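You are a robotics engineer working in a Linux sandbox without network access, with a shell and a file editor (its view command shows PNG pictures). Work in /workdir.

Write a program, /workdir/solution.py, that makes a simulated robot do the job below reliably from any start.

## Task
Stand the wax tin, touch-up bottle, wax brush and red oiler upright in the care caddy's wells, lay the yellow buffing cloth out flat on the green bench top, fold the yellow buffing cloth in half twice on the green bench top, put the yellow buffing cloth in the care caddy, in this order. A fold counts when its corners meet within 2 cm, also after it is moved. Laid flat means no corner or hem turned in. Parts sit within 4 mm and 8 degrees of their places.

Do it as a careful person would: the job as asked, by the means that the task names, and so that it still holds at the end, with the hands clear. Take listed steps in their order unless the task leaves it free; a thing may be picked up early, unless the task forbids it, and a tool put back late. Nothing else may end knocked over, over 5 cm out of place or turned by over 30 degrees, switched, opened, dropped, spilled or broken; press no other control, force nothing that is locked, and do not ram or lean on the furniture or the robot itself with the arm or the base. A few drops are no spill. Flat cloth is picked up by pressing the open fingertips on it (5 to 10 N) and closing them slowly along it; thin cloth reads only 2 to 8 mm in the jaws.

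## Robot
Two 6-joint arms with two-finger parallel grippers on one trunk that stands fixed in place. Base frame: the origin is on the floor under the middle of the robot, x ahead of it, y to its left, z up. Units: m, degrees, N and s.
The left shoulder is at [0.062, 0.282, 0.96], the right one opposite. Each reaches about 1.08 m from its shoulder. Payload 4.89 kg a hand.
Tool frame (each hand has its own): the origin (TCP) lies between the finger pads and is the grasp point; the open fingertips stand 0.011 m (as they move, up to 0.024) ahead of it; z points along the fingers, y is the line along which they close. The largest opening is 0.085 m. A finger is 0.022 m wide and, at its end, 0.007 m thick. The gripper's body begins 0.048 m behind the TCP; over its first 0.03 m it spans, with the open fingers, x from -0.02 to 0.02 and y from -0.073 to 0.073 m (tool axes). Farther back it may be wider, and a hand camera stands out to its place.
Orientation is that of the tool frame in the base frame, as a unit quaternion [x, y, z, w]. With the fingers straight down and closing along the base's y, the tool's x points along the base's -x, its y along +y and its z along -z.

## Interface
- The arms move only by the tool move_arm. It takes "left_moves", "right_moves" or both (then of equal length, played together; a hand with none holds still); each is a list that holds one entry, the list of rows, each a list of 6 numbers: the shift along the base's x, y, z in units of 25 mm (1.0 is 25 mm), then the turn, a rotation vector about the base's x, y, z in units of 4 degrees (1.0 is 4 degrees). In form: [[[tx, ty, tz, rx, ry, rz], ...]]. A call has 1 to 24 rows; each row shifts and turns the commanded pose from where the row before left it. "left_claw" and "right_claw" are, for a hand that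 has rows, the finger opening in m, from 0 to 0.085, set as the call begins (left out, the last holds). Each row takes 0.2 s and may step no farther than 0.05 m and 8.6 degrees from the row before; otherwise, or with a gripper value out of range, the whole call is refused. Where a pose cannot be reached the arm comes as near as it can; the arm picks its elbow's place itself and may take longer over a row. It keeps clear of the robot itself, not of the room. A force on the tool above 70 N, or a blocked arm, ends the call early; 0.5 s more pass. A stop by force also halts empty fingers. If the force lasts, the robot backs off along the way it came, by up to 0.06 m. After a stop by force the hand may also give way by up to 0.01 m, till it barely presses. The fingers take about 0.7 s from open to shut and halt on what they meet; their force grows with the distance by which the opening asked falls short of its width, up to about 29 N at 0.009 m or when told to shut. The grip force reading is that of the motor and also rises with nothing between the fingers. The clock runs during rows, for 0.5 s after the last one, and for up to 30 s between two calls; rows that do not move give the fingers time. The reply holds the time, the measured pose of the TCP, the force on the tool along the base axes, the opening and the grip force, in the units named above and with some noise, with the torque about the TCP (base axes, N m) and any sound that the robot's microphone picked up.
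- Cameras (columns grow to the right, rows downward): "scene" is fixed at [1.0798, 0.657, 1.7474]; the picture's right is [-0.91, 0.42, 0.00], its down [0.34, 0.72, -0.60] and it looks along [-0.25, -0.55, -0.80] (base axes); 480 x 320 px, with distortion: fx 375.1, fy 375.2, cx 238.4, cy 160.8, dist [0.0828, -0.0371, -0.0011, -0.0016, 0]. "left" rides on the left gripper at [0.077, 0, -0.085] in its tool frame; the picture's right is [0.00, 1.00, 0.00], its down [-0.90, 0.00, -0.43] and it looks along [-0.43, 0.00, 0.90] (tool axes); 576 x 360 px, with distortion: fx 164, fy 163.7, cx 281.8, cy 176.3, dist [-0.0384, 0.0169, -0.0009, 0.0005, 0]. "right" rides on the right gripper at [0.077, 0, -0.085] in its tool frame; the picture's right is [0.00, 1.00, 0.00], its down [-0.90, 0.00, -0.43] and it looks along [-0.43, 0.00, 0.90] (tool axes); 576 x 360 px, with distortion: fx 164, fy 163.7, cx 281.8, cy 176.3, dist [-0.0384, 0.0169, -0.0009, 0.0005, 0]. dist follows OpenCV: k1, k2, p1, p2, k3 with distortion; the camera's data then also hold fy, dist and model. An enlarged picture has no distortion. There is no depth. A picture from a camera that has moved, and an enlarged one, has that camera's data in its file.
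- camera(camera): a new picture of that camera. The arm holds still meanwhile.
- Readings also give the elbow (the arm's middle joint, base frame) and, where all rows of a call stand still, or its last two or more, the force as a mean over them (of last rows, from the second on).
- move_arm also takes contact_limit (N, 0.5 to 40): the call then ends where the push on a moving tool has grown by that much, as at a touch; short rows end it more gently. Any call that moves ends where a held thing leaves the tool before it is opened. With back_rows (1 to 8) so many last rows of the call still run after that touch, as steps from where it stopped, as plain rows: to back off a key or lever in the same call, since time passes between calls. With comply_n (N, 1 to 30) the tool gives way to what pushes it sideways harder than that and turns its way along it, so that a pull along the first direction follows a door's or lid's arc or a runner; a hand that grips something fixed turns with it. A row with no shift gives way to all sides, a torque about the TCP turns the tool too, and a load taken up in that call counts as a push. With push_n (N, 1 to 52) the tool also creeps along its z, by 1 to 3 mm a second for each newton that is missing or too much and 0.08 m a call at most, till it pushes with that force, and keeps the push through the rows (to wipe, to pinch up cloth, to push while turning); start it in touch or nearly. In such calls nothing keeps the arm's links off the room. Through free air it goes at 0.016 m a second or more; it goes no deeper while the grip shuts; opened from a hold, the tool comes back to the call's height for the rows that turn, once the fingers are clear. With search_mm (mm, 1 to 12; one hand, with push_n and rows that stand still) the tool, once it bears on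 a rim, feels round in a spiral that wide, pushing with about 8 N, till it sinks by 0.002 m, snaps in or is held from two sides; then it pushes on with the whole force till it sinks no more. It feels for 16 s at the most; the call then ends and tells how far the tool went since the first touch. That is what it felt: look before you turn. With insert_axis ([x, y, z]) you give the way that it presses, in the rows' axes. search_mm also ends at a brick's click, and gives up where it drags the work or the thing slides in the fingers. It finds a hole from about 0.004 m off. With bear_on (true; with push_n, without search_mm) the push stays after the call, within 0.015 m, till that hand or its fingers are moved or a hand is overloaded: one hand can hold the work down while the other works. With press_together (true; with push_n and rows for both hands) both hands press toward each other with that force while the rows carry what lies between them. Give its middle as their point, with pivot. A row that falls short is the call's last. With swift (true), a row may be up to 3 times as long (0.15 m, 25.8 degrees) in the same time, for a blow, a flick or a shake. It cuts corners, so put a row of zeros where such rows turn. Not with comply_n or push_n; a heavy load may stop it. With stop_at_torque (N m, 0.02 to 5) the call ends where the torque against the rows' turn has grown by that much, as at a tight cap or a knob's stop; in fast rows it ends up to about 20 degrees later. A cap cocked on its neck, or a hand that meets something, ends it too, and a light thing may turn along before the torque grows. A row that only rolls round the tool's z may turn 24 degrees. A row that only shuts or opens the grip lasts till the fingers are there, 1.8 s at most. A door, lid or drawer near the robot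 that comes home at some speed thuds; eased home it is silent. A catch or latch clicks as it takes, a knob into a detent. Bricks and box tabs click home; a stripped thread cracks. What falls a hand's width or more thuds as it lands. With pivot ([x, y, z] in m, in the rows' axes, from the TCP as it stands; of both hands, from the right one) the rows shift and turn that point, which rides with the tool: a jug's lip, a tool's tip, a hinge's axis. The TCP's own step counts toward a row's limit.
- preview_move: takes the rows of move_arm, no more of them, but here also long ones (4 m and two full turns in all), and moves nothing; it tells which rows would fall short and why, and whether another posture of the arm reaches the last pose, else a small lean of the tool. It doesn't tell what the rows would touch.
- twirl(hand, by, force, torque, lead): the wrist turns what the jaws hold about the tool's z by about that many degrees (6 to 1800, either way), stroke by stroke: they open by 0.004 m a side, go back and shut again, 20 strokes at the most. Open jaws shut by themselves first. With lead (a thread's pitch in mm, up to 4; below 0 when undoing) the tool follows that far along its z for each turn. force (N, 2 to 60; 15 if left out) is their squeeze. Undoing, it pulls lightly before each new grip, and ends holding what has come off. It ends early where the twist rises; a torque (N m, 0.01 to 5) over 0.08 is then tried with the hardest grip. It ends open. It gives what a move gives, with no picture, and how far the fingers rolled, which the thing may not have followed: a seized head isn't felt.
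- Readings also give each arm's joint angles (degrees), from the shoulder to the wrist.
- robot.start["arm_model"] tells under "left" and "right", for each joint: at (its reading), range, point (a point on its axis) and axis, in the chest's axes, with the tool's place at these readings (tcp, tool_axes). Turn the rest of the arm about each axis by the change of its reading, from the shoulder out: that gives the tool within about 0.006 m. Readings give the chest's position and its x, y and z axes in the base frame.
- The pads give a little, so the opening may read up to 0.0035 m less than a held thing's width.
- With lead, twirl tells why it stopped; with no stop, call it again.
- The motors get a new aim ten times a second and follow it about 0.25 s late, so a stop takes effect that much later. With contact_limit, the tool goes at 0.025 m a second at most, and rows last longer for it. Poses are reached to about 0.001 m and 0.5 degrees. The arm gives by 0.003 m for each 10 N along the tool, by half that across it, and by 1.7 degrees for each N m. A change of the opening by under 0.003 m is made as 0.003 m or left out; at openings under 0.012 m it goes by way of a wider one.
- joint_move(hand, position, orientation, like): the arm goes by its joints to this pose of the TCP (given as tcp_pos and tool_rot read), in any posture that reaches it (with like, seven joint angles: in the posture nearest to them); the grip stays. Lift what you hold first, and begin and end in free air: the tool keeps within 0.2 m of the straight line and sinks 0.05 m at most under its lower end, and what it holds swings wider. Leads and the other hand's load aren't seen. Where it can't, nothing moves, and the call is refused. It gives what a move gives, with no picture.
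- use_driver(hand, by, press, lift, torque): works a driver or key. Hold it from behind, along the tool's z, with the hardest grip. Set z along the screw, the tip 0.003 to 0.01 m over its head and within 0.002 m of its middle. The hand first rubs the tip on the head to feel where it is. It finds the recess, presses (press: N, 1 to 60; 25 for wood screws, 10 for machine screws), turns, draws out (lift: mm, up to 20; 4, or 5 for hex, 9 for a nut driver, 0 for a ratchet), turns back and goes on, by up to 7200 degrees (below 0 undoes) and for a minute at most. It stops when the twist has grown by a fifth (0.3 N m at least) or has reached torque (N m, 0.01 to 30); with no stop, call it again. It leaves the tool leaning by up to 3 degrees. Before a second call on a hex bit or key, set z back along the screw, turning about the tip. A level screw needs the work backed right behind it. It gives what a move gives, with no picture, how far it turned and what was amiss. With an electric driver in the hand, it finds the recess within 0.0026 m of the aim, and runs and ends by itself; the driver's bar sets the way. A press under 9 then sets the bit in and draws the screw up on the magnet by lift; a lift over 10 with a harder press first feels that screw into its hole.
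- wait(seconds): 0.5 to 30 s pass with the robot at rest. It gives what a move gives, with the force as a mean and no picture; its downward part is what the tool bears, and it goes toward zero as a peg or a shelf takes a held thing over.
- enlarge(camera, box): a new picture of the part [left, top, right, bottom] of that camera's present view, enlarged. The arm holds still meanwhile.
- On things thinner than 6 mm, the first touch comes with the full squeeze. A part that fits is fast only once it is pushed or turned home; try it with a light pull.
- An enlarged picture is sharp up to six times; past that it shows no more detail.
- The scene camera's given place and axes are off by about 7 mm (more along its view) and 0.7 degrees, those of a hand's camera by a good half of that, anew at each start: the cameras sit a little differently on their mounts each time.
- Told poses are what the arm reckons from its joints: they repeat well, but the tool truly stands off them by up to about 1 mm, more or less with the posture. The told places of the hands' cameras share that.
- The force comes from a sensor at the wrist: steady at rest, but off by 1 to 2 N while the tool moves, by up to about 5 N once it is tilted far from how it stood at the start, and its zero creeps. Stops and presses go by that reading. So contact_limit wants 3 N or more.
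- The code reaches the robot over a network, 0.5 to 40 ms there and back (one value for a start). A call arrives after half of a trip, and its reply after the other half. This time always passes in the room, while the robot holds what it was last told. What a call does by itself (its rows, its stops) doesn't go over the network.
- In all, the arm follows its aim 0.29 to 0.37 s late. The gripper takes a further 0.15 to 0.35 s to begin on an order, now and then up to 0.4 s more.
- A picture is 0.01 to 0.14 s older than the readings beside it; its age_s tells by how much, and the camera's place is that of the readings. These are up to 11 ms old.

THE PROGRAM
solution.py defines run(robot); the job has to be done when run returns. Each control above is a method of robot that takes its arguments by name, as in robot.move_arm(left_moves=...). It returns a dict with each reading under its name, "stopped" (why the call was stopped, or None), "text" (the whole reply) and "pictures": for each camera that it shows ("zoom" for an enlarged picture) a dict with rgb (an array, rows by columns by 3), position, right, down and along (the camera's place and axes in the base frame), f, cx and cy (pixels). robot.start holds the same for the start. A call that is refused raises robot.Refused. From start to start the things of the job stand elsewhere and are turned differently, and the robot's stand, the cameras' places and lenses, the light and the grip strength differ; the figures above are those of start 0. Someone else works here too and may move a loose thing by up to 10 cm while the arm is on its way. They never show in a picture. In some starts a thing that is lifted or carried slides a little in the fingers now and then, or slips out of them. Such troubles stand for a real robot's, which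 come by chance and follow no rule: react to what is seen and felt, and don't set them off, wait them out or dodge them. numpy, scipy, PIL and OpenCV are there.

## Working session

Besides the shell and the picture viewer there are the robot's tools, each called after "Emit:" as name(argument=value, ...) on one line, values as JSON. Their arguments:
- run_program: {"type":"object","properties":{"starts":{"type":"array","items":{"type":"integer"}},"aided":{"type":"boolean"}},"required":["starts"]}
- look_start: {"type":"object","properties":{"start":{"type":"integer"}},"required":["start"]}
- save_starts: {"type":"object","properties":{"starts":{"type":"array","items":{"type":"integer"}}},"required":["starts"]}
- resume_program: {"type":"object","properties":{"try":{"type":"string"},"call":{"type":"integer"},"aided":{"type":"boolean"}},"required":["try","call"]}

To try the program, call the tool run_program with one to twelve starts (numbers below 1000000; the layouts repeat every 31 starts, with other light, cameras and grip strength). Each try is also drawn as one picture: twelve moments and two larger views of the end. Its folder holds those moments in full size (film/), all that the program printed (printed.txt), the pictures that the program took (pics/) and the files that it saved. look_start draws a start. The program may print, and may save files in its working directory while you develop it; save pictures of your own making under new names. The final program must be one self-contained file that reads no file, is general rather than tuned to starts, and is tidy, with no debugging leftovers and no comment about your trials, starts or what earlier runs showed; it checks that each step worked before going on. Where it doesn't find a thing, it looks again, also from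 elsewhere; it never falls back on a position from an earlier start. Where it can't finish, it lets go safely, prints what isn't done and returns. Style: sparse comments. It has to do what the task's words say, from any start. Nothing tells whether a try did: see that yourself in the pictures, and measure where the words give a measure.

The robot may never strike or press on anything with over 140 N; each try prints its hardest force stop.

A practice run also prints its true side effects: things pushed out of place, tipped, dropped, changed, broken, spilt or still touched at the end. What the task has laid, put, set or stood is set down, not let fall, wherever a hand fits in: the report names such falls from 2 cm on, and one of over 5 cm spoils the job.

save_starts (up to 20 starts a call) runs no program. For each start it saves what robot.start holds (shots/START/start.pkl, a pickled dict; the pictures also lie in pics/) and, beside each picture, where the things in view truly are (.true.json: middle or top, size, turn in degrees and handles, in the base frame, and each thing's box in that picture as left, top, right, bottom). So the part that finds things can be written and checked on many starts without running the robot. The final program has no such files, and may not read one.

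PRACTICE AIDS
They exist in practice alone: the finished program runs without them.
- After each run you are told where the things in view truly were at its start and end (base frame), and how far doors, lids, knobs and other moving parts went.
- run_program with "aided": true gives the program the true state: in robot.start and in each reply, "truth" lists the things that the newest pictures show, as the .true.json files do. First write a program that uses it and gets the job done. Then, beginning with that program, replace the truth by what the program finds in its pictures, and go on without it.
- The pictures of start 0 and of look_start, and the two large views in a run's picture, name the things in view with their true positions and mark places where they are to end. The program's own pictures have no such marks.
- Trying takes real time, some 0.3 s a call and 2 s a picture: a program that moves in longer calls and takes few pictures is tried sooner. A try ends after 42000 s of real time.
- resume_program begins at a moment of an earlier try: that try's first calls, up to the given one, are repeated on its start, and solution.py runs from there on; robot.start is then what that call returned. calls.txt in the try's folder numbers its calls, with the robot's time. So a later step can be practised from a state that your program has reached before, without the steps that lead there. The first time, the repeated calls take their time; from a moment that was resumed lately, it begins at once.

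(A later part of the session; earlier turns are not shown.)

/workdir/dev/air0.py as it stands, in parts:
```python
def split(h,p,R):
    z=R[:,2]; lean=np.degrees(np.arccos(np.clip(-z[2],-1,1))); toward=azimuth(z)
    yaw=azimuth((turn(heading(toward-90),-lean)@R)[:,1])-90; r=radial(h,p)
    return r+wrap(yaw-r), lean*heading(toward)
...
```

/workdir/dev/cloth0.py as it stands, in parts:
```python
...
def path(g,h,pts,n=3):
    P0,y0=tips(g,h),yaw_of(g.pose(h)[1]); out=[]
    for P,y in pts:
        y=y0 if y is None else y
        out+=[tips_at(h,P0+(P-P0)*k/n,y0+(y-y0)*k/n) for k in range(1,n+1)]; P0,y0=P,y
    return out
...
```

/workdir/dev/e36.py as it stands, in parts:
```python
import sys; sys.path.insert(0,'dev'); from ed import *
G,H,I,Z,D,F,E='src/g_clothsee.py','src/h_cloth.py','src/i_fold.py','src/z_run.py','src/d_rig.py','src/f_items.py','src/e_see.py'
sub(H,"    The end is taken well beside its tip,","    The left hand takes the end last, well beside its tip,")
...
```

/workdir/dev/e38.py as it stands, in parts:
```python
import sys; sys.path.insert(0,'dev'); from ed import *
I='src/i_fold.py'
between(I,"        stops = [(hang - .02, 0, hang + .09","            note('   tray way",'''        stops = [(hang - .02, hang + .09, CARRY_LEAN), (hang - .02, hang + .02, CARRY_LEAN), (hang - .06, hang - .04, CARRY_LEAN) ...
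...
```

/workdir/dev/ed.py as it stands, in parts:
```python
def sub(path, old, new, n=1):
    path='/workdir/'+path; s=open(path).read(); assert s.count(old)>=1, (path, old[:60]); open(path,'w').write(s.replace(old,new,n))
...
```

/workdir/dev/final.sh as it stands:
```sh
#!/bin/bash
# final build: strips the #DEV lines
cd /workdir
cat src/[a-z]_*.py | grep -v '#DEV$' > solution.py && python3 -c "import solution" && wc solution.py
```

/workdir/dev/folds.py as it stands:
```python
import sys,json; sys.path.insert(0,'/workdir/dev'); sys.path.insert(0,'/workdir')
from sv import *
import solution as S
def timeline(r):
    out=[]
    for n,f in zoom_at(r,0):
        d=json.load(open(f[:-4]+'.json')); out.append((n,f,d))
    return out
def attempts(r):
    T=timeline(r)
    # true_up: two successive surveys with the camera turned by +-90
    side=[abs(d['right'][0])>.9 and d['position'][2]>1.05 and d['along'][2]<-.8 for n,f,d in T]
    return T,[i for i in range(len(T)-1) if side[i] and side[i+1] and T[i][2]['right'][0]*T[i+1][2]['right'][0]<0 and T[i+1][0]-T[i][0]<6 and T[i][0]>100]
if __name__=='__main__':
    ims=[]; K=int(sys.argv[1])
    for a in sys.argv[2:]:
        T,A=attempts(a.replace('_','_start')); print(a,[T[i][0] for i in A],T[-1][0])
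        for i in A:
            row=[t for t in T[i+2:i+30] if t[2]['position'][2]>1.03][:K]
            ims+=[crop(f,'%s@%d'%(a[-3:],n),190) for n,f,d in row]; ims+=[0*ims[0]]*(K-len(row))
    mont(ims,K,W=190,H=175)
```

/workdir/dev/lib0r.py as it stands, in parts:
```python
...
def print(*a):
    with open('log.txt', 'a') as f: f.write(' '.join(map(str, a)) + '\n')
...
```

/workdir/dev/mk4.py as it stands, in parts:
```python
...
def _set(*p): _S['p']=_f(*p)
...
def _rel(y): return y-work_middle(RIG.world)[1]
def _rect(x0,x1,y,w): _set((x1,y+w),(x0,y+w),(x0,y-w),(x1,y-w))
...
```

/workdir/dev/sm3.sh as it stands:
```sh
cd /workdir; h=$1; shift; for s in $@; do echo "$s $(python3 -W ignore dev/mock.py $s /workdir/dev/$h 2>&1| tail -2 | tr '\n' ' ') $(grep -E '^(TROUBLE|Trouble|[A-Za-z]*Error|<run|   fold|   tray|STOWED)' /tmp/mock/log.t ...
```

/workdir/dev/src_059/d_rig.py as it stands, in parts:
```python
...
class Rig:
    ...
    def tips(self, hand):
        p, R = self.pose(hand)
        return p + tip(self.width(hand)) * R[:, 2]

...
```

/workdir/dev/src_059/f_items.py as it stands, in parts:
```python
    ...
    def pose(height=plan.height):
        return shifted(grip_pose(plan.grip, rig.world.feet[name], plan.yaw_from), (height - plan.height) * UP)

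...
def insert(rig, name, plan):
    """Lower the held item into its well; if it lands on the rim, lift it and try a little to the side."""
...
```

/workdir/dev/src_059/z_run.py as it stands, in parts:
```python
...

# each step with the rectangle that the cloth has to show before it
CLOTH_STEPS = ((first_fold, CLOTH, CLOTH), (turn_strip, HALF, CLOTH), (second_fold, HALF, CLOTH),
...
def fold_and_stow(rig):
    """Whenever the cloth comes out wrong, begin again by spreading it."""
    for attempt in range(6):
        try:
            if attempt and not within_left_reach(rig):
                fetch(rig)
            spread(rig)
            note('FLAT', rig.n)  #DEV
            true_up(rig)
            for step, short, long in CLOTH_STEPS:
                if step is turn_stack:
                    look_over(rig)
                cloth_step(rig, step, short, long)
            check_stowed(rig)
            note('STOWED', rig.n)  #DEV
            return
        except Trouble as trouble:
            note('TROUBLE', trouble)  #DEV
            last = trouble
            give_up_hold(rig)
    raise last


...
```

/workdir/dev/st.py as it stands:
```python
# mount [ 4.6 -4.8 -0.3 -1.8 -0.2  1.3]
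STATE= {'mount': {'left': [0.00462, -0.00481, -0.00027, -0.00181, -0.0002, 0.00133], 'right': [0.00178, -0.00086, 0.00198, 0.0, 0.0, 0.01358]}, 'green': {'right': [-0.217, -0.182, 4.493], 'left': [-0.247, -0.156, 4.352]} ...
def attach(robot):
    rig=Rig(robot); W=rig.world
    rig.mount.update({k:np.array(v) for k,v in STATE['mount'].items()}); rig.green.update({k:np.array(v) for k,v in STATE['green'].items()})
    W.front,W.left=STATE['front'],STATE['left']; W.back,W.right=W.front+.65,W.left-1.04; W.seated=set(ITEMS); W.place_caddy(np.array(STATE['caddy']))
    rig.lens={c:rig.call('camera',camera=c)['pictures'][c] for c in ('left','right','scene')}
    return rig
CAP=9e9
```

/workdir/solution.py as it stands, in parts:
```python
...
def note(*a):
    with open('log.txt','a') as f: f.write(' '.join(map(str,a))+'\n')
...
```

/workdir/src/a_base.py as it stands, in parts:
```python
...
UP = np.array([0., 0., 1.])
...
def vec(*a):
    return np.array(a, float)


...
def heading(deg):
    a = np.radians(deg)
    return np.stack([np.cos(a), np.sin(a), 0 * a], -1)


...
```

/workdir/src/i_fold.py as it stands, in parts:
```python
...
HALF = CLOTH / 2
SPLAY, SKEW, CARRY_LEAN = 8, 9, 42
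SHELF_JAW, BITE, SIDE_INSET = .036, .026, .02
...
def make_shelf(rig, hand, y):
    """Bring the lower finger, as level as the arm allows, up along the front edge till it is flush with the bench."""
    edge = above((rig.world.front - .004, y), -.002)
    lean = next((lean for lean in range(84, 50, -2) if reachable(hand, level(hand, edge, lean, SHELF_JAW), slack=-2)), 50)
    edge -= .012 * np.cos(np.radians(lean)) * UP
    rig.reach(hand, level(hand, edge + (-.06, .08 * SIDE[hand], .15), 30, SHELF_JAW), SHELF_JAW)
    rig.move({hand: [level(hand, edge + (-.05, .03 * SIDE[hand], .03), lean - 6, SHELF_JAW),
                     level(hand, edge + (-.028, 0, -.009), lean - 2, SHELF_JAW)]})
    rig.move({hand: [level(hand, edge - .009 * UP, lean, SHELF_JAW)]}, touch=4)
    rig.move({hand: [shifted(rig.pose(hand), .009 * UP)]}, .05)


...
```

View /workdir/runs/062_start246/top.png

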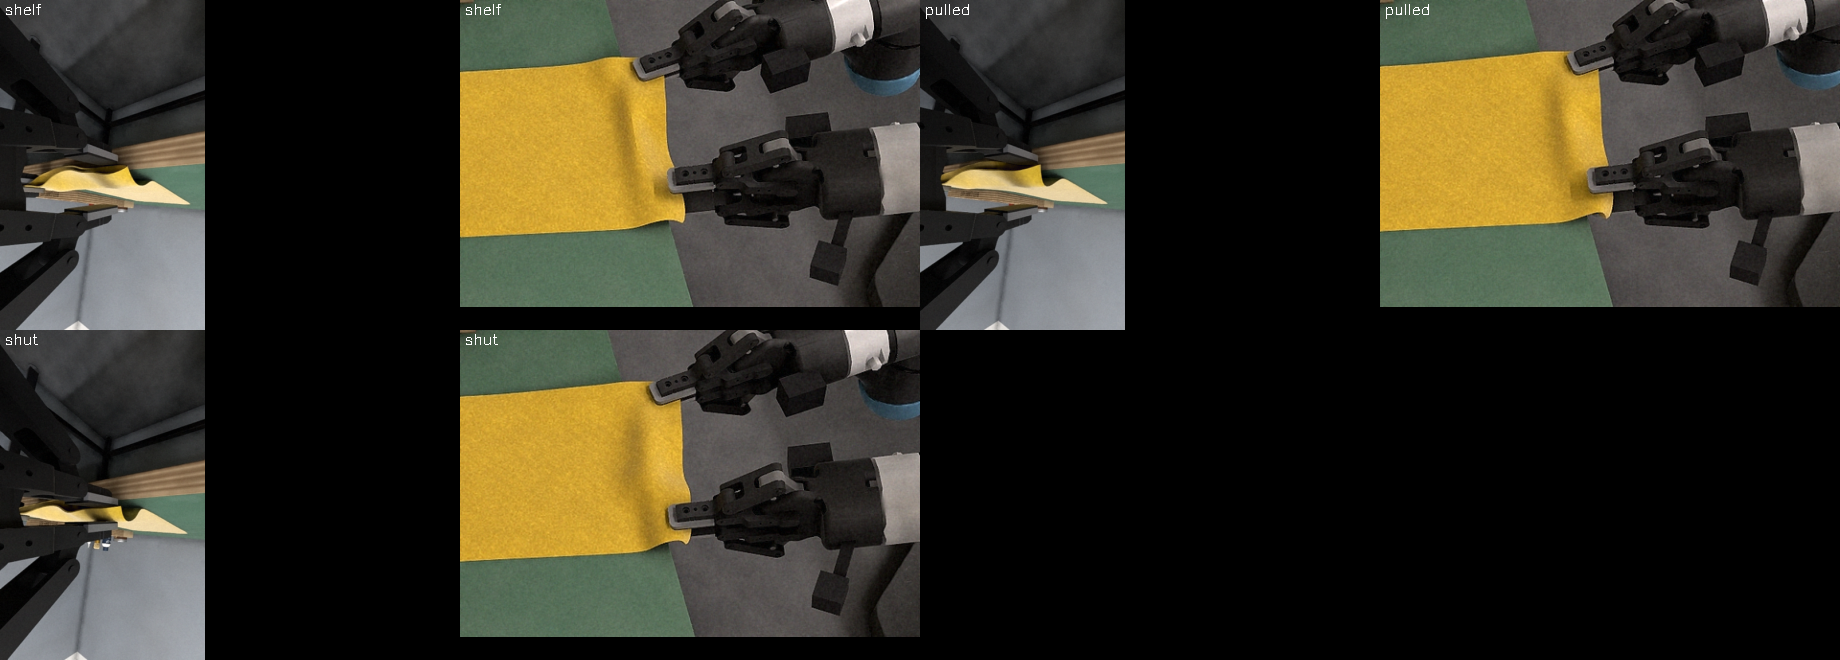

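```bash
cd /workdir; cut -c1-200 runs/062_start246/log.txt
```

```text
   cloth [[662, -9, 1], [985, -55, 1], [985, -58, 3], [658, -15, 3]] 0.51 top 8 t=589/2
   skew 6.5
   slide {'left': (np.float64(1.9), 1.6, 0)}
   slid {'left': [1.5, 0.2, 4.1]}
   hollow 0.00
   cloth [[615, -6, 1], [944, -49, 1], [944, -52, 3], [609, -11, 2]] 0.51 top 9 t=606/18
   level grip 0.0028
   cloth [[603, -10, 17], [933, -53, 1], [934, -56, 3], [598, -16, 19]] 0.51 top 21 t=620/58
   level grip 0.0123
   cloth [[592, -7, 361], [613, -21, 29], [613, -26, 30], [593, -12, 364]] 0.07 top 364 t=626/78
   cloth [[820, -7, 145], [672, -25, 2], [673, -30, 1], [820, -12, 149]] 0.31 top 149 t=632/98
   corner left [0.667 0.141] az -47 angle 93 flaw 1.2 true 1 off [   5. -166.   -0.]
   corner right [ 0.676 -0.029] az 49 angle 87 flaw 1.2 true 2 off [-3. -1. -1.]
   cloth [[676, -21, 30], [672, -25, 2], [673, -30, 1], [674, -26, 33]] 0.26 top 33 t=635/112
   cloth [[671, -24, 4], [672, -25, 2], [673, -30, 1], [671, -31, 5]] 0.26 top 14 t=648/125
   shape [175. 170. 171. 170.] blunt 4 skew 7 area 0.260
   gap 5 [170. 175. 170. 171.] [1. 3. 3. 4.]
   caddy [ 8.9890e-01 -2.4420e-01  2.6276e+02] 0.52
   cloth [[671, -24, 4], [672, -25, 2], [673, -30, 1], [671, -31, 5]] 0.26 top 14 t=662/134
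STEP turn_stack 57
   shape [176. 170. 171. 170.] blunt 4 skew 7 area 0.261
   slide {'left': (np.float64(3.3), 2.5, 0)}
   slid {'left': [-0.8, 0.0, 4.4]}
   cloth [[653, 43, 4], [653, 42, 2], [651, 37, 1], [649, 38, 5]] 0.27 top 14 t=673/148
STEP stow 65
   shape [175. 171. 171. 171.] blunt 4 skew 5 area 0.262
   slide {'left': (np.float64(3.7), 1.9, 0)}
   slid {'left': [2.1, 0.4, 4.1]}
   hollow 0.00
   cloth [[607, 44, 4], [607, 43, 3], [606, 39, 1], [604, 39, 6]] 0.27 top 14 t=689/166
   level grip 0.0045
   cloth [[701, 44, 303], [700, 43, 303], [698, 38, 304], [700, 39, 306]] 0.11 top 306 t=699/196
   tray way -45 (578) lean 42
   cloth [[665, -281, 51], [665, -283, 51], [666, -288, 52], [667, -285, 54]] 0.22 top 54 t=706/226
   cloth [[647, -298, 7], [645, -299, 3], [644, -311, 1], [650, -300, 8]] 0.24 top 38 t=714/237
   shape [173. 210. 135. 142.] blunt 22 skew 10 area 0.229
   in tray 105 misfit 4.6
   spine [[-109.0, -72.0], [92.0, -59.0]] twist 4
   draw in lean 0 yaw -3
   slide {'right': (np.float64(5.3), 3.5, 0)}
   slid {'right': [-1.6, 1.0, 2.8]}
   cloth [[781, -308, 12], [777, -311, 9], [776, -324, 7], [786, -313, 13]] 0.26 top 27 t=727/266
   shape [170. 164. 165. 180.] blunt 14 skew 1 area 0.254
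   in tray 1 misfit 1.3
   spine [[-59.0, 103.0], [105.0, 86.0]] twist -6
   draw in lean 0 yaw -6
   slide {'right': (np.float64(2.7), 2.6, 0)}
   slid {'right': [0.0, -1.0, 3.8]}
   cloth [[783, -305, 12], [779, -308, 9], [779, -321, 7], [788, -309, 13]] 0.27 top 27 t=737/283
   shape [168. 163. 164. 181.] blunt 14 skew 2 area 0.251
   in tray -15 misfit 1.4
   cloth [[783, -305, 12], [779, -308, 9], [779, -321, 7], [788, -309, 13]] 0.27 top 27 t=738/284
   shape [167. 163. 164. 181.] blunt 13 skew 1 area 0.250
   layers [10.0, 11.0, 0.0, 6.0, 4.0, 0.0, 0.0, 11.0]
CRASH Traceback (most recent call last):
  File "solution.py", line 2201, in run
    try: _run(robot)
         ~~~~^^^^^^^
  File "solution.py", line 2197, in run
    check_stowed(rig)
    ~~~~~~~~~~~~^^^^^
  File "solution.py", line 2035, in check_stowed
    raise Trouble('the corners of the fold have come apart')
<run_path>.Trouble: the corners of the fold have come apart

real 284
```

```bash
cd /workdir; python3 - <<'EOF'
import glob,re
rows=[]
for f in sorted(glob.glob('runs/0[345]?_start*/log.txt')):
    L=open(f).read().splitlines()
    for i,l in enumerate(L):
        if l.startswith('   skew'):
            seg=[]
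            for x in L[i+1:i+30]:
                if x.startswith(('STEP','ROUND')): break
                seg.append(x)
            g=[float(x.split()[-1])*1000 for x in seg if 'level grip' in x]
            rows.append((float(l.split()[1]),f.split('/')[1].replace('_start','_'),[round(x,1) for x in g[:2]]))
print(*sorted(rows),sep='\n')
EOF
```

```text
(6.0, '059_230', [2.4, 4.3])
(6.9, '035_157', [2.4, 2.8])
(6.9, '042_179', [2.7, 2.3])
(7.2, '059_230', [2.4, 4.1])
(7.3, '042_180', [2.4, 2.4])
(7.4, '055_195', [2.4, 4.8])
(7.7, '042_183', [2.4, 2.4])
(7.7, '042_187', [2.3, 2.3])
(7.7, '055_215', [2.5, 3.1])
(7.9, '055_217', [2.7, 4.8])
(7.9, '059_226', [2.8, 2.4])
(8.1, '059_226', [2.8, 2.4])
(8.3, '042_187', [2.3, 2.9])
(8.4, '042_189', [2.9, 2.3])
(8.5, '055_195', [2.4, 4.4])
(8.6, '059_233', [2.9, 3.2])
(8.8, '042_194', [2.4, 2.4])
(8.8, '059_227', [2.8, 2.4])
(8.8, '059_234', [2.9, 2.5])
(8.9, '059_236', [2.5, 2.8])
(9.0, '042_176', [2.2, 2.2])
(9.1, '034_141', [2.3, 2.3])
(9.1, '035_166', [2.3, 2.8])
(9.1, '055_197', [2.4, 2.4])
(9.1, '059_236', [2.5, 2.8])
(9.2, '042_178', [2.4, 2.7])
(9.2, '042_181', [2.3, 2.3])
(9.2, '042_182', [2.3, 2.3])
(9.2, '059_228', [2.5, 3.1])
(9.2, '059_231', [2.9, 2.3])
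(9.2, '059_231', [2.9, 11.6])
(9.4, '035_165', [2.3, 2.3])
(9.4, '035_171', [2.4, 2.4])
(9.4, '055_202', [2.3, 2.3])
(9.4, '059_234', [2.9, 2.5])
(9.5, '059_232', [2.4, 2.4])
(9.6, '035_173', [2.8, 2.8])
(9.6, '059_235', [2.3, 2.3])
(9.8, '035_155', [2.4, 2.4])
(9.8, '055_209', [2.4, 2.4])
(9.9, '035_169', [2.7, 2.3])
(9.9, '055_224', [2.9, 13.7])
(9.9, '059_235', [2.3, 2.3])
(10.0, '055_205', [2.8, 2.4])
(10.0, '059_227', [2.8, 2.4])
(10.0, '059_231', [])
(10.0, '059_231', [])
(10.1, '035_160', [2.5, 2.5])
(10.2, '059_232', [2.4, 2.4])
(10.2, '059_233', [2.9, 4.4])
(10.3, '055_225', [2.5, 2.5])
(10.5, '059_231', [])
(10.6, '035_159', [2.7, 2.3])
(10.6, '055_221', [2.4, 2.4])
(11.2, '055_208', [2.3, 2.3])
```

```bash
cd /workdir; python3 - <<'EOF'
import sys; sys.path.insert(0,'dev')
from ed import *
sub('src/i_fold.py', "SPLAY, SKEW, CARRY_LEAN = 8, 9, 42", "SPLAY, SKEW, CARRY_LEAN = 8, 11.5, 42")
s=open('src/i_fold.py').read().replace("(-.028, 0, -.009)","(-.028, 0, -.011)").replace("edge - .009 * UP","edge - .011 * UP").replace("rig.pose(hand), .009 * UP","rig.pose(hand), .011 * UP"); open('src/i_fold.py','w').write(s)
sub('src/z_run.py', "for attempt in range(6):", "for attempt in range(ATTEMPTS):")
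sub('src/z_run.py', "# each step with the rectangle", "ATTEMPTS = 12\n# each step with the rectangle")
EOF
cat dev/mk4.py; bash dev/build.sh src/z_run.py; (cat dev/mk4.py; echo "def check_stowed(rig): pass"; echo ATTEMPTS=1) > dev/mk10.py; timeout 560 bash dev/sm3.sh mk10.py $(seq 0 30) | sed 's/fold {[^}]*}//' | cut -c1-220
```

```text
def fill_wells(rig): look_over(rig)
def look_over(rig):
    W=rig.world; rig.rise(SIDE,.14); rig.picture('scene')
    for offsets in ({'right': -.26, 'left': .26}, {'left': .46, 'right': 0}):
        for hand, y in offsets.items(): rig.reach(hand, (vec(.8,y,1.06), tool(0, 8)), .085)
    for h in SIDE: rig.green[h]=vec(np.log(74/96),np.log(82/96),4.42)
    b=true(rig,'bench','top')['top']; c=true(rig,'caddy'); W.front,W.back,W.right,W.left=b[0]-.325,b[0]+.325,b[1]-.52,b[1]+.52
    W.caddy=vec(*c['centre'][:2],c['yaw']) if c else vec(.9,-.25,30)
    for n in ITEMS: W.place(n,well(W,n))
    W.posts['cloth']=[]
_S={'n':0,'st':'heap'}; _rp=Rig.__init__
def _init(self,r):
    global RIG; RIG=self; _rp(self,r)
Rig.__init__=_init
def _after(name,fn):
    old=globals()[name]
    def new(*a,**k):
        r=old(*a,**k); fn(r); return r
    globals()[name]=new
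L=.167
def _f(*p): M=work_middle(RIG.world)+UP*.002; return np.array([M+(x,y,0) for x,y in p])
def _set(*p): _S['p']=_f(*p)
_after('lay_away',lambda r:_set((.1,L),(-L,L),(-L,-L),(.1,-L)))
_after('draw_back',lambda r:_set((L,L-.03),(L-.03,L),(-L+.03,L),(-L,L-.03),(-L,-L+.03),(-L+.03,-L),(L-.03,-L),(L,-L+.03)))
_after('stroke_out',lambda r:_set((L,L),(-L,L),(-L,-L),(L,-L)))
def _rel(y): return y-work_middle(RIG.world)[1]
def _rect(x0,x1,y,w): _set((x1,y+w),(x0,y+w),(x0,y-w),(x1,y-w))
_lg=let_go
def let_go(rig,*h,jaw=JAW):
    _lg(rig,*h,jaw=jaw)
    if jaw==.05: _set((.07,L),(-.2,L),(-.24,-L),(.07,-L))
    if jaw==.03: _rect(-.17,-.002,_rel((rig.tips('left')+rig.tips('right'))[1]/2),L)
_sl=slide
def slide(rig,stops,*a):
    _sl(rig,stops,*a); y=_rel(rig.tips('left')[1])
    if len(stops)==2: _rect(-.19,.146,y,L/2); _S['y']=y
    elif a==(.07,): _set(*[vec(-.076,y)+.119*heading(a)[:2] for a in (8,98,188,278)])
_cl=closer_look
def closer_look(rig,hand,c,*a):
    r=_cl(rig,hand,c,*a)
    if holds(rig,'left') and hand=='right' and 'y' in _S: _rect(-.18,-.012,_S['y'],L/2)
    return r
def _poly(names):
    m.wide=.005
    if 'stow' in names and 'survey' in names: return caddy_points(RIG.world.caddy[None],vec((.08,.04),(-.08,.04),(-.08,-.12),(.08,-.12)),.752)[0]
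    if 'p' not in _S: _set((.1,.18),(.05,.1),(.06,-.05),(.13,-.05),(.15,.12))
    if 'hanging_length' in names:
        _S['h']=_S.get('h',0)+1; T=RIG.tips('left' if holds(RIG,'left') else 'right'); k=1 if _S['h']>1+HOPS else .7; return np.array([T,T+(-.04,.04,-.3*k),T+(0,0,-.44*k),T+(.04,-.04,-.3*k)])
    elif 'take_hem' in names and 'pinch' not in names: _set((.08,0),(-.12,.2),(-.12,-.2))
    elif 'draw_out' in names and 'pinch' not in names: s=1 if _S['h']%2 else -1; _set((-.05,-.08*s),(0,-.03*s),(0,.1*s),(-.1,.1*s),(-.1,-.03*s))
    return _S['p']
m.poly=_poly; HOPS=int(__import__('sys').argv[1])%2
_mv=Rig.move
def _move(rig,paths,speed=.24,*a,**k):
    if speed==.007:
        _S['s']=_S.get('s',0)+1; L=.39 if _S['s']==1 else .27; mid=(rig.tips('left')+rig.tips('right'))/2
        return _mv(rig,{h:[pointing(h,mid+vec(0,s*L/2,0),rig.yaw(h))] for h,s in SIDE.items()})
    return _mv(rig,paths,speed,*a,**k)
Rig.move=_move
0 sim 366.79999999999103         tray way 61 (139) lean 42 STOWED 269 
1 sim 394.1999999999901         tray way -135 (184) lean 42 STOWED 289 
2 sim 368.2999999999909         tray way -45 (139) lean 42 STOWED 268 
3 sim 387.69999999999027         tray way -45 (170) lean 42 STOWED 288 
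4 sim 372.8999999999907         tray way 61 (145) lean 42 STOWED 270 
5 sim 392.9999999999901         tray way 45 (197) lean 42 STOWED 289 
6 sim 366.79999999999103         tray way 45 (197) lean 42 STOWED 269 
7 sim 397.49999999998994         tray way -45 (176) lean 42 STOWED 290 
8 sim 377.09999999999064         tray way -135 (195) lean 42 STOWED 270 
9 sim 394.39999999999003         tray way -151 (246) lean 36 STOWED 289 
10 sim 374.0999999999908         tray way -135 (189) lean 42 STOWED 270 
11 sim 396.09999999998996         tray way 45 (134) lean 42 STOWED 290 
12 sim 372.69999999999084         tray way 45 (135) lean 42 STOWED 270 
13 sim 391.3999999999902         tray way 45 (176) lean 42 STOWED 289 
14 sim 373.29999999999075         tray way -45 (196) lean 42 STOWED 270 
15 sim 397.2999999999899         tray way -135 (188) lean 42 STOWED 290 
16 sim 372.8999999999908         tray way 45 (158) lean 42 STOWED 270 
17 sim 396.6999999999899         tray way -135 (136) lean 42 STOWED 290 
18 sim 366.999999999991         tray way 45 (178) lean 42 STOWED 269 
19 sim 400.49999999998977         tray way 45 (209) lean 42 STOWED 290 
20 Stopped because the cloth does not lie flat. Not done: standing the wax tin in its well; standing the touch-up bottle in its well; standing the wax brush in its well; standing the red oiler in its well; folding the cl
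21 sim 394.29999999999006         tray way 45 (134) lean 42 STOWED 290 
22 sim 374.4999999999908         tray way -155 (214) lean 30 STOWED 270 
23 sim 401.5999999999897         tray way 57 (105) lean 42 STOWED 291 
24 sim 366.59999999999104         tray way -45 (150) lean 42 STOWED 269 
25 sim 392.9999999999901         tray way 45 (202) lean 42 STOWED 289 
26 sim 367.599999999991         tray way -45 (170) lean 42 STOWED 269 
27 sim 398.0999999999899         tray way -45 (211) lean 42 STOWED 290 
28 sim 365.9999999999911         tray way -135 (184) lean 42 STOWED 269 
29 sim 393.19999999999004         tray way -45 (218) lean 42 STOWED 289 
30 sim 374.8999999999907         tray way -135 (196) lean 42 STOWED 270 
```

```bash
cd /workdir; bash dev/sm3.sh mk10.py 20 >/dev/null; grep -v "slid\|cloth \[" /tmp/mock/log.txt | sed -n 20,42p | cut -c1-140
python3 - <<'EOF'
s=open('dev/mk10.py').read().replace("if len(stops)==2: _rect(-.19,.146,y,L/2); _S['y']=y","if len(stops)==2: y=_rel((rig.tips('left')+rig.tips('right'))[1]/2); _set(*[(vec(-.007,y,0)+a*L*heading(-14)+b*L/2*heading(76))[:2] for a,b in ((1,1),(-1,1),(-1,-1),(1,-1))]); _S['y']=y+.04")
s+='''
_gf=grip_faces
def grip_faces(rig,hand):
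    _gf(rig,hand)
    if hand=='left': _rect(-.18,.146,_S['y'],L/2)
'''
open('dev/mk11.py','w').write(s)
EOF
timeout 500 bash dev/sm3.sh mk11.py $(seq 0 19) $(seq 21 30) | sed 's/fold {[^}]*}//; s/Not done.*caddy\.//' | cut -c1-220 | grep -v "^[0-9]* sim [0-9.]* *tray way[^T]*STOWED"
```

```text
   shape [346. 278. 348. 278.] blunt 4 skew 0 area 0.854
   pairs [(0.9, 342, 0.62), (9.3, 342, 0.9)]
   corner left [0.631 0.395] az -47 angle 92 flaw 0.0 true 0 off [ 125. -118.   -1.]
   pinch left 0.0050 lean 0
   corner right [0.628 0.063] az 45 angle 92 flaw 0.0 true 1 off [170. 121.  -1.]
   pinch right 0.0050 lean 0
   taut 0.270 0.005 0.005 yaws -91 91 F 0.0 0.0
   lay toward
   on bench 0.85
   shape [347. 346. 346. 347.] blunt 23 skew 0 area 1.046
   brush
   brush
   brush
   brush
ROUND 2 call 155
   shape [347. 347. 347. 346.] blunt 4 skew 0 area 1.063
   pairs [(0.9, 341, 0.62), (13.1, 341, 0.97)]
   corner left [0.631 0.395] az -46 angle 92 flaw 0.0 true 0 off [ 125. -118.   -1.]
   pinch left 0.0050 lean 0
   corner right [0.628 0.063] az 47 angle 92 flaw 0.0 true 1 off [170. 121.  -1.]
   pinch right 0.0050 lean 0
   taut 0.270 0.005 0.005 yaws -91 93 F 0.0 0.0
   lay away
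```

```bash
cd /workdir; bash dev/final.sh; cp solution.py dev/final_063.py; grep -c "DEV\|note(\|show_cloth" solution.py; python3 -m pyflakes solution.py 2>&1 | head
```

```text
 2054 12480 95096 solution.py
0
python3.13: No module named pyflakes
```

Emit:
run_program(starts=[250,251,252,253,254,255,256,257,258,259,260,261])

```text
start 250: the program ran to its end; ended at 613 s after 373 calls; force stops 0; side effects: ck brush on the floor; picture: runs/063_start250/film.png
truly, at the start (base frame, m): care caddy middle [0.898, -0.289, 0.753], turned -176.0 degrees; small wax tin middle [0.77, 0.172, 0.76], turned -16.0 degrees; touch-up bottle middle [0.805, 0.313, 0.783], turned 62.0 degrees; wax brush middle [0.696, 0.331, 0.782], turned 71.0 degrees; red oiler middle [0.745, 0.038, 0.782], turned -161.0 degrees; yellow buffing cloth middle [0.931, 0.253, 0.764], its own corners [[0.882, 0.244, 0.741], [0.97, 0.16, 0.741], [0.882, 0.232, 0.783], [0.891, 0.342, 0.741]], 15% lying open; green bench top top [0.97, -0.075, 0.74], turned -90.0 degrees; care caddy top [0.895, -0.251, 0.746], turned -176.0 degrees; model drawer middle [0.754, 0.595, 0.765], turned -93.0 degrees
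truly, at the end (base frame, m): care caddy middle [0.898, -0.289, 0.753], turned -176.0 degrees; small wax tin middle [0.981, -0.393, 0.767], turned -35.0 degrees; touch-up bottle middle [0.914, -0.398, 0.789], turned 39.0 degrees; wax brush middle [0.421, 0.314, 0.013], turned -170.0 degrees; red oiler middle [0.745, 0.038, 0.782], turned -161.0 degrees; yellow buffing cloth middle [0.931, 0.253, 0.764], its own corners [[0.882, 0.244, 0.741], [0.97, 0.16, 0.741], [0.882, 0.232, 0.783], [0.891, 0.342, 0.741]], 15% lying open; green bench top top [0.97, -0.075, 0.74], turned -90.0 degrees; care caddy top [0.895, -0.251, 0.746], turned -176.0 degrees; model drawer middle [0.754, 0.595, 0.765], turned -93.0 degrees; model drawer middle [0.754, 0.725, 0.765], turned -88.0 degrees
Stopped because the wax brush is not in its well. Not done: standing the wax brush in its well; standing the red oiler in its well; folding the cloth and putting it in the caddy.

start 251: the program ran to its end; ended at 3242 s after 1766 calls; force stops 0; side effects: none; picture: runs/063_start251/film.png
truly, at the start (base frame, m): care caddy middle [0.815, -0.25, 0.753], turned -145.0 degrees; small wax tin middle [0.67, 0.159, 0.76], turned -170.0 degrees; touch-up bottle middle [0.708, 0.278, 0.783], turned 1.0 degrees; wax brush middle [0.761, 0.132, 0.782], turned 140.0 degrees; red oiler middle [0.625, -0.032, 0.782], turned -84.0 degrees; yellow buffing cloth middle [0.904, 0.194, 0.765], its own corners [[0.852, 0.199, 0.741], [0.899, 0.082, 0.743], [0.844, 0.18, 0.766], [0.879, 0.253, 0.741]], 16% lying open; green bench top top [0.92, -0.125, 0.74], turned -90.0 degrees; care caddy top [0.793, -0.219, 0.746], turned -145.0 degrees
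truly, at the end (base frame, m): care caddy middle [0.815, -0.25, 0.753], turned -145.0 degrees; small wax tin middle [0.939, -0.298, 0.766], turned -175.0 degrees; touch-up bottle middle [0.885, -0.336, 0.789], turned -2.0 degrees; wax brush middle [0.841, -0.366, 0.788], turned 134.0 degrees; red oiler middle [0.803, -0.393, 0.788], turned -79.0 degrees; yellow buffing cloth middle [0.793, -0.221, 0.749], its own corners [[0.685, -0.194, 0.749], [0.686, -0.192, 0.75], [0.687, -0.197, 0.755], [0.68, -0.197, 0.747]], 27% lying open; green bench top top [0.92, -0.125, 0.74], turned -90.0 degrees; care caddy top [0.793, -0.219, 0.746], turned -145.0 degrees; model drawer middle [0.704, 0.545, 0.765], turned -93.0 degrees; model drawer middle [0.704, 0.675, 0.765], turned -88.0 degrees

start 252: the program ran to its end; ended at 2210 s after 1192 calls; force stops 0; side effects: none; picture: runs/063_start252/film.png
truly, at the start (base frame, m): care caddy middle [0.907, -0.239, 0.753], turned 84.0 degrees; small wax tin middle [0.866, 0.034, 0.76], turned -78.0 degrees; touch-up bottle middle [0.736, 0.057, 0.783], turned -45.0 degrees; wax brush middle [0.808, -0.069, 0.782], turned -64.0 degrees; red oiler middle [0.703, 0.127, 0.782], turned -77.0 degrees; yellow buffing cloth middle [0.917, 0.206, 0.766], its own corners [[0.867, 0.201, 0.741], [0.934, 0.109, 0.741], [0.868, 0.174, 0.769], [0.877, 0.253, 0.741]], 16% lying open; green bench top top [0.92, -0.125, 0.74], turned -90.0 degrees; care caddy top [0.944, -0.243, 0.746], turned 84.0 degrees; model drawer middle [0.704, 0.545, 0.765], turned -93.0 degrees
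truly, at the end (base frame, m): care caddy middle [0.907, -0.239, 0.753], turned 84.0 degrees; small wax tin middle [0.789, -0.301, 0.766], turned -80.0 degrees; touch-up bottle middle [0.796, -0.235, 0.789], turned -46.0 degrees; wax brush middle [0.802, -0.183, 0.788], turned -22.0 degrees; red oiler middle [0.807, -0.137, 0.788], turned -47.0 degrees; yellow buffing cloth middle [0.938, -0.248, 0.749], its own corners [[0.868, -0.166, 0.755], [0.867, -0.162, 0.754], [0.868, -0.161, 0.748], [0.862, -0.163, 0.748]], 26% lying open; green bench top top [0.92, -0.125, 0.74], turned -90.0 degrees; care caddy top [0.944, -0.244, 0.746], turned 84.0 degrees; model drawer middle [0.704, 0.545, 0.765], turned -93.0 degrees; model drawer middle [0.704, 0.675, 0.765], turned -88.0 degrees

start 253: the program ran to its end; ended at 5567 s after 2981 calls; force stops 0; side effects: none; picture: runs/063_start253/film.png
truly, at the start (base frame, m): care caddy middle [0.835, -0.256, 0.753], turned 152.0 degrees; small wax tin middle [0.703, 0.012, 0.76], turned -43.0 degrees; touch-up bottle middle [0.707, 0.132, 0.783], turned -105.0 degrees; wax brush middle [0.822, -0.011, 0.782], turned -139.0 degrees; red oiler middle [0.649, 0.114, 0.782], turned -96.0 degrees; yellow buffing cloth middle [0.925, 0.228, 0.765], its own corners [[0.864, 0.237, 0.741], [0.91, 0.132, 0.741], [0.86, 0.193, 0.768], [0.96, 0.331, 0.741]], 16% lying open; green bench top top [0.92, -0.125, 0.74], turned -90.0 degrees; care caddy top [0.853, -0.223, 0.746], turned 152.0 degrees; model drawer middle [0.704, 0.545, 0.765], turned -93.0 degrees; bed slat middle [0.89, 0.488, 0.753], turned -90.0 degrees
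truly, at the end (base frame, m): care caddy middle [0.836, -0.256, 0.753], turned 152.0 degrees; small wax tin middle [0.851, -0.388, 0.766], turned -45.0 degrees; touch-up bottle middle [0.79, -0.358, 0.789], turned -122.0 degrees; wax brush middle [0.744, -0.333, 0.788], turned -139.0 degrees; red oiler middle [0.703, -0.311, 0.788], turned -101.0 degrees; yellow buffing cloth middle [0.855, -0.229, 0.749], its own corners [[0.747, -0.261, 0.749], [0.752, -0.272, 0.751], [0.753, -0.269, 0.752], [0.745, -0.264, 0.747]], 27% lying open; green bench top top [0.92, -0.125, 0.74], turned -90.0 degrees; care caddy top [0.853, -0.223, 0.746], turned 152.0 degrees; model drawer middle [0.704, 0.545, 0.765], turned -93.0 degrees; model drawer middle [0.704, 0.675, 0.765], turned -88.0 degrees

start 254: the program ran to its end; ended at 926 s after 547 calls; force stops 0; side effects: none; picture: runs/063_start254/film.png
truly, at the start (base frame, m): care caddy middle [0.856, -0.239, 0.753], turned 152.0 degrees; small wax tin middle [0.75, 0.026, 0.76], turned -52.0 degrees; touch-up bottle middle [0.649, -0.04, 0.783], turned 78.0 degrees; wax brush middle [0.717, 0.256, 0.782], turned 127.0 degrees; red oiler middle [0.712, 0.107, 0.782], turned -29.0 degrees; yellow buffing cloth middle [0.917, 0.22, 0.761], its own corners [[0.855, 0.235, 0.741], [0.872, 0.13, 0.741], [0.864, 0.194, 0.782], [0.98, 0.362, 0.741]], 18% lying open; green bench top top [0.92, -0.125, 0.74], turned -90.0 degrees; care caddy top [0.873, -0.206, 0.746], turned 152.0 degrees; model drawer middle [0.704, 0.546, 0.765], turned -93.0 degrees
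truly, at the end (base frame, m): care caddy middle [0.856, -0.239, 0.753], turned 152.0 degrees; small wax tin middle [0.871, -0.371, 0.766], turned -52.0 degrees; touch-up bottle middle [0.811, -0.341, 0.789], turned 72.0 degrees; wax brush middle [0.765, -0.316, 0.788], turned -25.0 degrees; red oiler middle [0.724, -0.294, 0.788], turned -28.0 degrees; yellow buffing cloth middle [0.873, -0.21, 0.749], its own corners [[0.764, -0.24, 0.753], [0.765, -0.242, 0.754], [0.769, -0.241, 0.755], [0.763, -0.243, 0.747]], 27% lying open; green bench top top [0.92, -0.125, 0.74], turned -90.0 degrees; care caddy top [0.873, -0.206, 0.746], turned 152.0 degrees; model drawer middle [0.704, 0.546, 0.765], turned -93.0 degrees; model drawer middle [0.704, 0.675, 0.765], turned -88.0 degrees

start 255: the program ran to its end; ended at 1450 s after 841 calls; force stops 0; side effects: none; picture: runs/063_start255/film.png
truly, at the start (base frame, m): care caddy middle [0.901, -0.366, 0.753], turned -139.0 degrees; small wax tin middle [0.737, -0.128, 0.76], turned 108.0 degrees; touch-up bottle middle [0.808, -0.036, 0.783], turned -115.0 degrees; wax brush middle [0.718, 0.319, 0.782], turned -100.0 degrees; red oiler middle [0.718, -0.021, 0.782], turned 44.0 degrees; yellow buffing cloth middle [0.918, 0.23, 0.762], its own corners [[0.866, 0.207, 0.741], [0.964, 0.135, 0.741], [0.895, 0.173, 0.775], [0.867, 0.287, 0.741]], 17% lying open; green bench top top [0.92, -0.125, 0.74], turned -90.0 degrees; care caddy top [0.876, -0.338, 0.746], turned -139.0 degrees; model drawer middle [0.704, 0.545, 0.765], turned -93.0 degrees; bed slat middle [0.89, 0.488, 0.753], turned -90.0 degrees
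truly, at the end (base frame, m): care caddy middle [0.901, -0.366, 0.753], turned -139.0 degrees; small wax tin middle [1.031, -0.401, 0.766], turned 98.0 degrees; touch-up bottle middle [0.979, -0.444, 0.789], turned -114.0 degrees; wax brush middle [0.94, -0.478, 0.788], turned -143.0 degrees; red oiler middle [0.905, -0.51, 0.788], turned 68.0 degrees; yellow buffing cloth middle [0.878, -0.341, 0.749], its own corners [[0.767, -0.327, 0.749], [0.762, -0.331, 0.748], [0.77, -0.328, 0.754], [0.767, -0.325, 0.753]], 27% lying open; green bench top top [0.92, -0.125, 0.74], turned -90.0 degrees; care caddy top [0.876, -0.338, 0.746], turned -139.0 degrees; model drawer middle [0.704, 0.545, 0.765], turned -93.0 degrees; model drawer middle [0.704, 0.675, 0.765], turned -88.0 degrees

start 256: the program ran to its end; ended at 678 s after 423 calls; force stops 0; side effects: none; picture: runs/063_start256/film.png
truly, at the start (base frame, m): care caddy middle [0.904, -0.382, 0.753], turned -30.0 degrees; small wax tin middle [0.738, 0.075, 0.76], turned -47.0 degrees; touch-up bottle middle [0.687, -0.059, 0.783], turned -9.0 degrees; wax brush middle [0.745, 0.168, 0.782], turned 21.0 degrees; red oiler middle [0.765, 0.29, 0.782], turned -106.0 degrees; yellow buffing cloth middle [0.926, 0.154, 0.763], its own corners [[0.876, 0.126, 0.741], [0.973, 0.063, 0.741], [0.899, 0.126, 0.797], [0.869, 0.274, 0.741]], 20% lying open; green bench top top [0.92, -0.125, 0.74], turned -90.0 degrees; care caddy top [0.885, -0.415, 0.746], turned -30.0 degrees; model drawer middle [0.704, 0.545, 0.765], turned -93.0 degrees; model drawer middle [0.704, 0.675, 0.765], turned -88.0 degrees
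truly, at the end (base frame, m): care caddy middle [0.904, -0.382, 0.753], turned -30.0 degrees; small wax tin middle [0.895, -0.25, 0.766], turned -52.0 degrees; touch-up bottle middle [0.952, -0.282, 0.789], turned -18.0 degrees; wax brush middle [0.998, -0.309, 0.788], turned -22.0 degrees; red oiler middle [1.037, -0.331, 0.788], turned -156.0 degrees; yellow buffing cloth middle [0.89, -0.417, 0.749], its own corners [[0.779, -0.442, 0.751], [0.79, -0.448, 0.758], [0.778, -0.447, 0.747], [0.78, -0.444, 0.749]], 26% lying open; green bench top top [0.92, -0.125, 0.74], turned -90.0 degrees; care caddy top [0.885, -0.415, 0.746], turned -30.0 degrees; model drawer middle [0.704, 0.545, 0.765], turned -93.0 degrees; model drawer middle [0.704, 0.675, 0.765], turned -88.0 degrees

start 257: the program ran to its end; ended at 3798 s after 2028 calls; force stops 0; side effects: none; picture: runs/063_start257/film.png
truly, at the start (base frame, m): care caddy middle [0.933, -0.214, 0.753], turned 37.0 degrees; small wax tin middle [0.722, 0.098, 0.76], turned 61.0 degrees; touch-up bottle middle [0.762, 0.314, 0.783], turned 17.0 degrees; wax brush middle [0.701, -0.064, 0.782], turned 42.0 degrees; red oiler middle [0.691, 0.215, 0.782], turned 10.0 degrees; yellow buffing cloth middle [0.894, 0.184, 0.764], its own corners [[0.834, 0.174, 0.741], [0.879, 0.087, 0.741], [0.845, 0.163, 0.775], [0.899, 0.312, 0.741]], 18% lying open; green bench top top [0.92, -0.125, 0.74], turned -90.0 degrees; care caddy top [0.956, -0.244, 0.746], turned 37.0 degrees; model drawer middle [0.704, 0.545, 0.765], turned -93.0 degrees; bed slat middle [0.89, 0.488, 0.753], turned -90.0 degrees
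truly, at the end (base frame, m): care caddy middle [0.933, -0.214, 0.753], turned 37.0 degrees; small wax tin middle [0.808, -0.17, 0.766], turned 61.0 degrees; touch-up bottle middle [0.86, -0.132, 0.789], turned 11.0 degrees; wax brush middle [0.902, -0.1, 0.788], turned 36.0 degrees; red oiler middle [0.939, -0.072, 0.788], turned 7.0 degrees; yellow buffing cloth middle [0.964, -0.247, 0.75], its own corners [[0.96, -0.355, 0.752], [0.958, -0.365, 0.747], [0.957, -0.36, 0.749], [0.96, -0.355, 0.75]], 27% lying open; green bench top top [0.92, -0.125, 0.74], turned -90.0 degrees; care caddy top [0.956, -0.244, 0.746], turned 37.0 degrees; model drawer middle [0.704, 0.545, 0.765], turned -93.0 degrees; model drawer middle [0.704, 0.675, 0.765], turned -88.0 degrees

start 258: the program ran to its end; ended at 702 s after 427 calls; force stops 0; side effects: none; picture: runs/063_start258/film.png
truly, at the start (base frame, m): care caddy middle [0.831, -0.372, 0.753], turned -36.0 degrees; small wax tin middle [0.846, 0.018, 0.76], turned -49.0 degrees; touch-up bottle middle [0.757, 0.028, 0.783], turned -37.0 degrees; wax brush middle [0.759, 0.363, 0.782], turned -8.0 degrees; red oiler middle [0.767, 0.174, 0.782], turned -37.0 degrees; yellow buffing cloth middle [0.907, 0.193, 0.765], its own corners [[0.851, 0.197, 0.741], [0.902, 0.104, 0.741], [0.864, 0.191, 0.786], [0.911, 0.332, 0.745]], 17% lying open; green bench top top [0.92, -0.125, 0.74], turned -90.0 degrees; care caddy top [0.808, -0.402, 0.746], turned -36.0 degrees; model drawer middle [0.704, 0.545, 0.765], turned -93.0 degrees; bed slat middle [0.89, 0.488, 0.753], turned -90.0 degrees; bed slat middle [0.89, 0.529, 0.753], turned -90.0 degrees
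truly, at the end (base frame, m): care caddy middle [0.831, -0.372, 0.753], turned -36.0 degrees; small wax tin middle [0.836, -0.238, 0.766], turned -66.0 degrees; touch-up bottle middle [0.89, -0.278, 0.789], turned -51.0 degrees; wax brush middle [0.932, -0.31, 0.788], turned -21.0 degrees; red oiler middle [0.968, -0.337, 0.788], turned -62.0 degrees; yellow buffing cloth middle [0.81, -0.405, 0.749], its own corners [[0.698, -0.419, 0.749], [0.699, -0.422, 0.754], [0.702, -0.425, 0.755], [0.697, -0.42, 0.747]], 27% lying open; green bench top top [0.92, -0.125, 0.74], turned -90.0 degrees; care caddy top [0.808, -0.402, 0.746], turned -36.0 degrees; model drawer middle [0.704, 0.545, 0.765], turned -93.0 degrees; model drawer middle [0.704, 0.675, 0.765], turned -88.0 degrees

start 259: the program ran to its end; ended at 742 s after 431 calls; force stops 0; side effects: none; picture: runs/063_start259/film.png
truly, at the start (base frame, m): care caddy middle [0.868, -0.242, 0.753], turned 89.0 degrees; small wax tin middle [0.826, -0.013, 0.76], turned -117.0 degrees; touch-up bottle middle [0.738, 0.192, 0.783], turned 128.0 degrees; wax brush middle [0.691, -0.019, 0.782], turned -140.0 degrees; red oiler middle [0.652, 0.28, 0.782], turned -151.0 degrees; yellow buffing cloth middle [0.895, 0.303, 0.762], its own corners [[0.836, 0.298, 0.741], [0.887, 0.195, 0.741], [0.844, 0.275, 0.769], [0.878, 0.447, 0.741]], 17% lying open; green bench top top [0.92, -0.075, 0.74], turned -90.0 degrees; care caddy top [0.906, -0.242, 0.746], turned 89.0 degrees; model drawer middle [0.704, 0.595, 0.765], turned -93.0 degrees; bed slat middle [0.89, 0.538, 0.753], turned -90.0 degrees; bed slat middle [0.89, 0.579, 0.753], turned -90.0 degrees
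truly, at the end (base frame, m): care caddy middle [0.868, -0.242, 0.753], turned 89.0 degrees; small wax tin middle [0.756, -0.314, 0.766], turned -119.0 degrees; touch-up bottle middle [0.759, -0.248, 0.789], turned 159.0 degrees; wax brush middle [0.759, -0.195, 0.788], turned -85.0 degrees; red oiler middle [0.759, -0.15, 0.788], turned -126.0 degrees; yellow buffing cloth middle [0.905, -0.244, 0.751], its own corners [[0.831, -0.158, 0.749], [0.835, -0.157, 0.75], [0.835, -0.163, 0.752], [0.827, -0.158, 0.747]], 26% lying open; green bench top top [0.92, -0.075, 0.74], turned -90.0 degrees; care caddy top [0.906, -0.242, 0.746], turned 89.0 degrees; model drawer middle [0.704, 0.595, 0.765], turned -93.0 degrees; model drawer middle [0.704, 0.725, 0.765], turned -88.0 degrees

start 260: the program ran to its end; ended at 740 s after 496 calls; force stops 0; side effects: none; picture: runs/063_start260/film.png
truly, at the start (base frame, m): care caddy middle [0.832, -0.276, 0.753], turned 90.0 degrees; small wax tin middle [0.759, 0.349, 0.76], turned 11.0 degrees; touch-up bottle middle [0.695, 0.1, 0.783], turned 85.0 degrees; wax brush middle [0.646, 0.299, 0.782], turned -101.0 degrees; red oiler middle [0.856, 0.054, 0.782], turned -167.0 degrees; yellow buffing cloth middle [0.909, 0.189, 0.762], its own corners [[0.855, 0.174, 0.741], [0.949, 0.091, 0.741], [0.87, 0.139, 0.778], [0.866, 0.309, 0.741]], 18% lying open; green bench top top [0.92, -0.125, 0.74], turned -90.0 degrees; care caddy top [0.87, -0.276, 0.746], turned 90.0 degrees; model drawer middle [0.704, 0.545, 0.765], turned -93.0 degrees
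truly, at the end (base frame, m): care caddy middle [0.832, -0.276, 0.753], turned 90.0 degrees; small wax tin middle [0.721, -0.351, 0.766], turned -39.0 degrees; touch-up bottle middle [0.722, -0.284, 0.789], turned 115.0 degrees; wax brush middle [0.722, -0.232, 0.788], turned -58.0 degrees; red oiler middle [0.721, -0.186, 0.788], turned -121.0 degrees; yellow buffing cloth middle [0.87, -0.281, 0.75], its own corners [[0.785, -0.202, 0.747], [0.793, -0.201, 0.749], [0.791, -0.199, 0.75], [0.789, -0.212, 0.752]], 25% lying open; green bench top top [0.92, -0.125, 0.74], turned -90.0 degrees; care caddy top [0.87, -0.276, 0.746], turned 90.0 degrees; model drawer middle [0.704, 0.545, 0.765], turned -93.0 degrees; model drawer middle [0.704, 0.675, 0.765], turned -88.0 degrees

start 261: the program ran to its end; ended at 2724 s after 1478 calls; force stops 0; side effects: none; picture: runs/063_start261/film.png
truly, at the start (base frame, m): care caddy middle [0.817, -0.195, 0.753], turned 131.0 degrees; small wax tin middle [0.734, 0.127, 0.76], turned -34.0 degrees; touch-up bottle middle [0.721, 0.038, 0.783], turned -175.0 degrees; wax brush middle [0.851, 0.054, 0.782], turned 114.0 degrees; red oiler middle [0.763, 0.254, 0.782], turned 47.0 degrees; yellow buffing cloth middle [0.91, 0.214, 0.763], its own corners [[0.853, 0.205, 0.741], [0.927, 0.114, 0.744], [0.871, 0.175, 0.781], [0.887, 0.33, 0.742]], 17% lying open; green bench top top [0.92, -0.125, 0.74], turned -90.0 degrees; care caddy top [0.846, -0.17, 0.746], turned 131.0 degrees; model drawer middle [0.704, 0.545, 0.765], turned -93.0 degrees; bed slat middle [0.89, 0.488, 0.753], turned -90.0 degrees; bed slat middle [0.89, 0.529, 0.753], turned -90.0 degrees; model drawer middle [0.704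, 0.675, 0.765], turned -88.0 degrees
truly, at the end (base frame, m): care caddy middle [0.817, -0.195, 0.753], turned 131.0 degrees; small wax tin middle [0.782, -0.323, 0.766], turned -67.0 degrees; touch-up bottle middle [0.739, -0.273, 0.789], turned 160.0 degrees; wax brush middle [0.703, -0.233, 0.788], turned 107.0 degrees; red oiler middle [0.674, -0.198, 0.788], turned -21.0 degrees; yellow buffing cloth middle [0.845, -0.17, 0.749], its own corners [[0.736, -0.158, 0.754], [0.735, -0.154, 0.752], [0.736, -0.155, 0.749], [0.73, -0.161, 0.749]], 27% lying open; green bench top top [0.92, -0.125, 0.74], turned -90.0 degrees; care caddy top [0.846, -0.171, 0.746], turned 131.0 degrees; model drawer middle [0.704, 0.545, 0.765], turned -93.0 degrees; model drawer middle [0.704, 0.675, 0.765], turned -88.0 degrees
```

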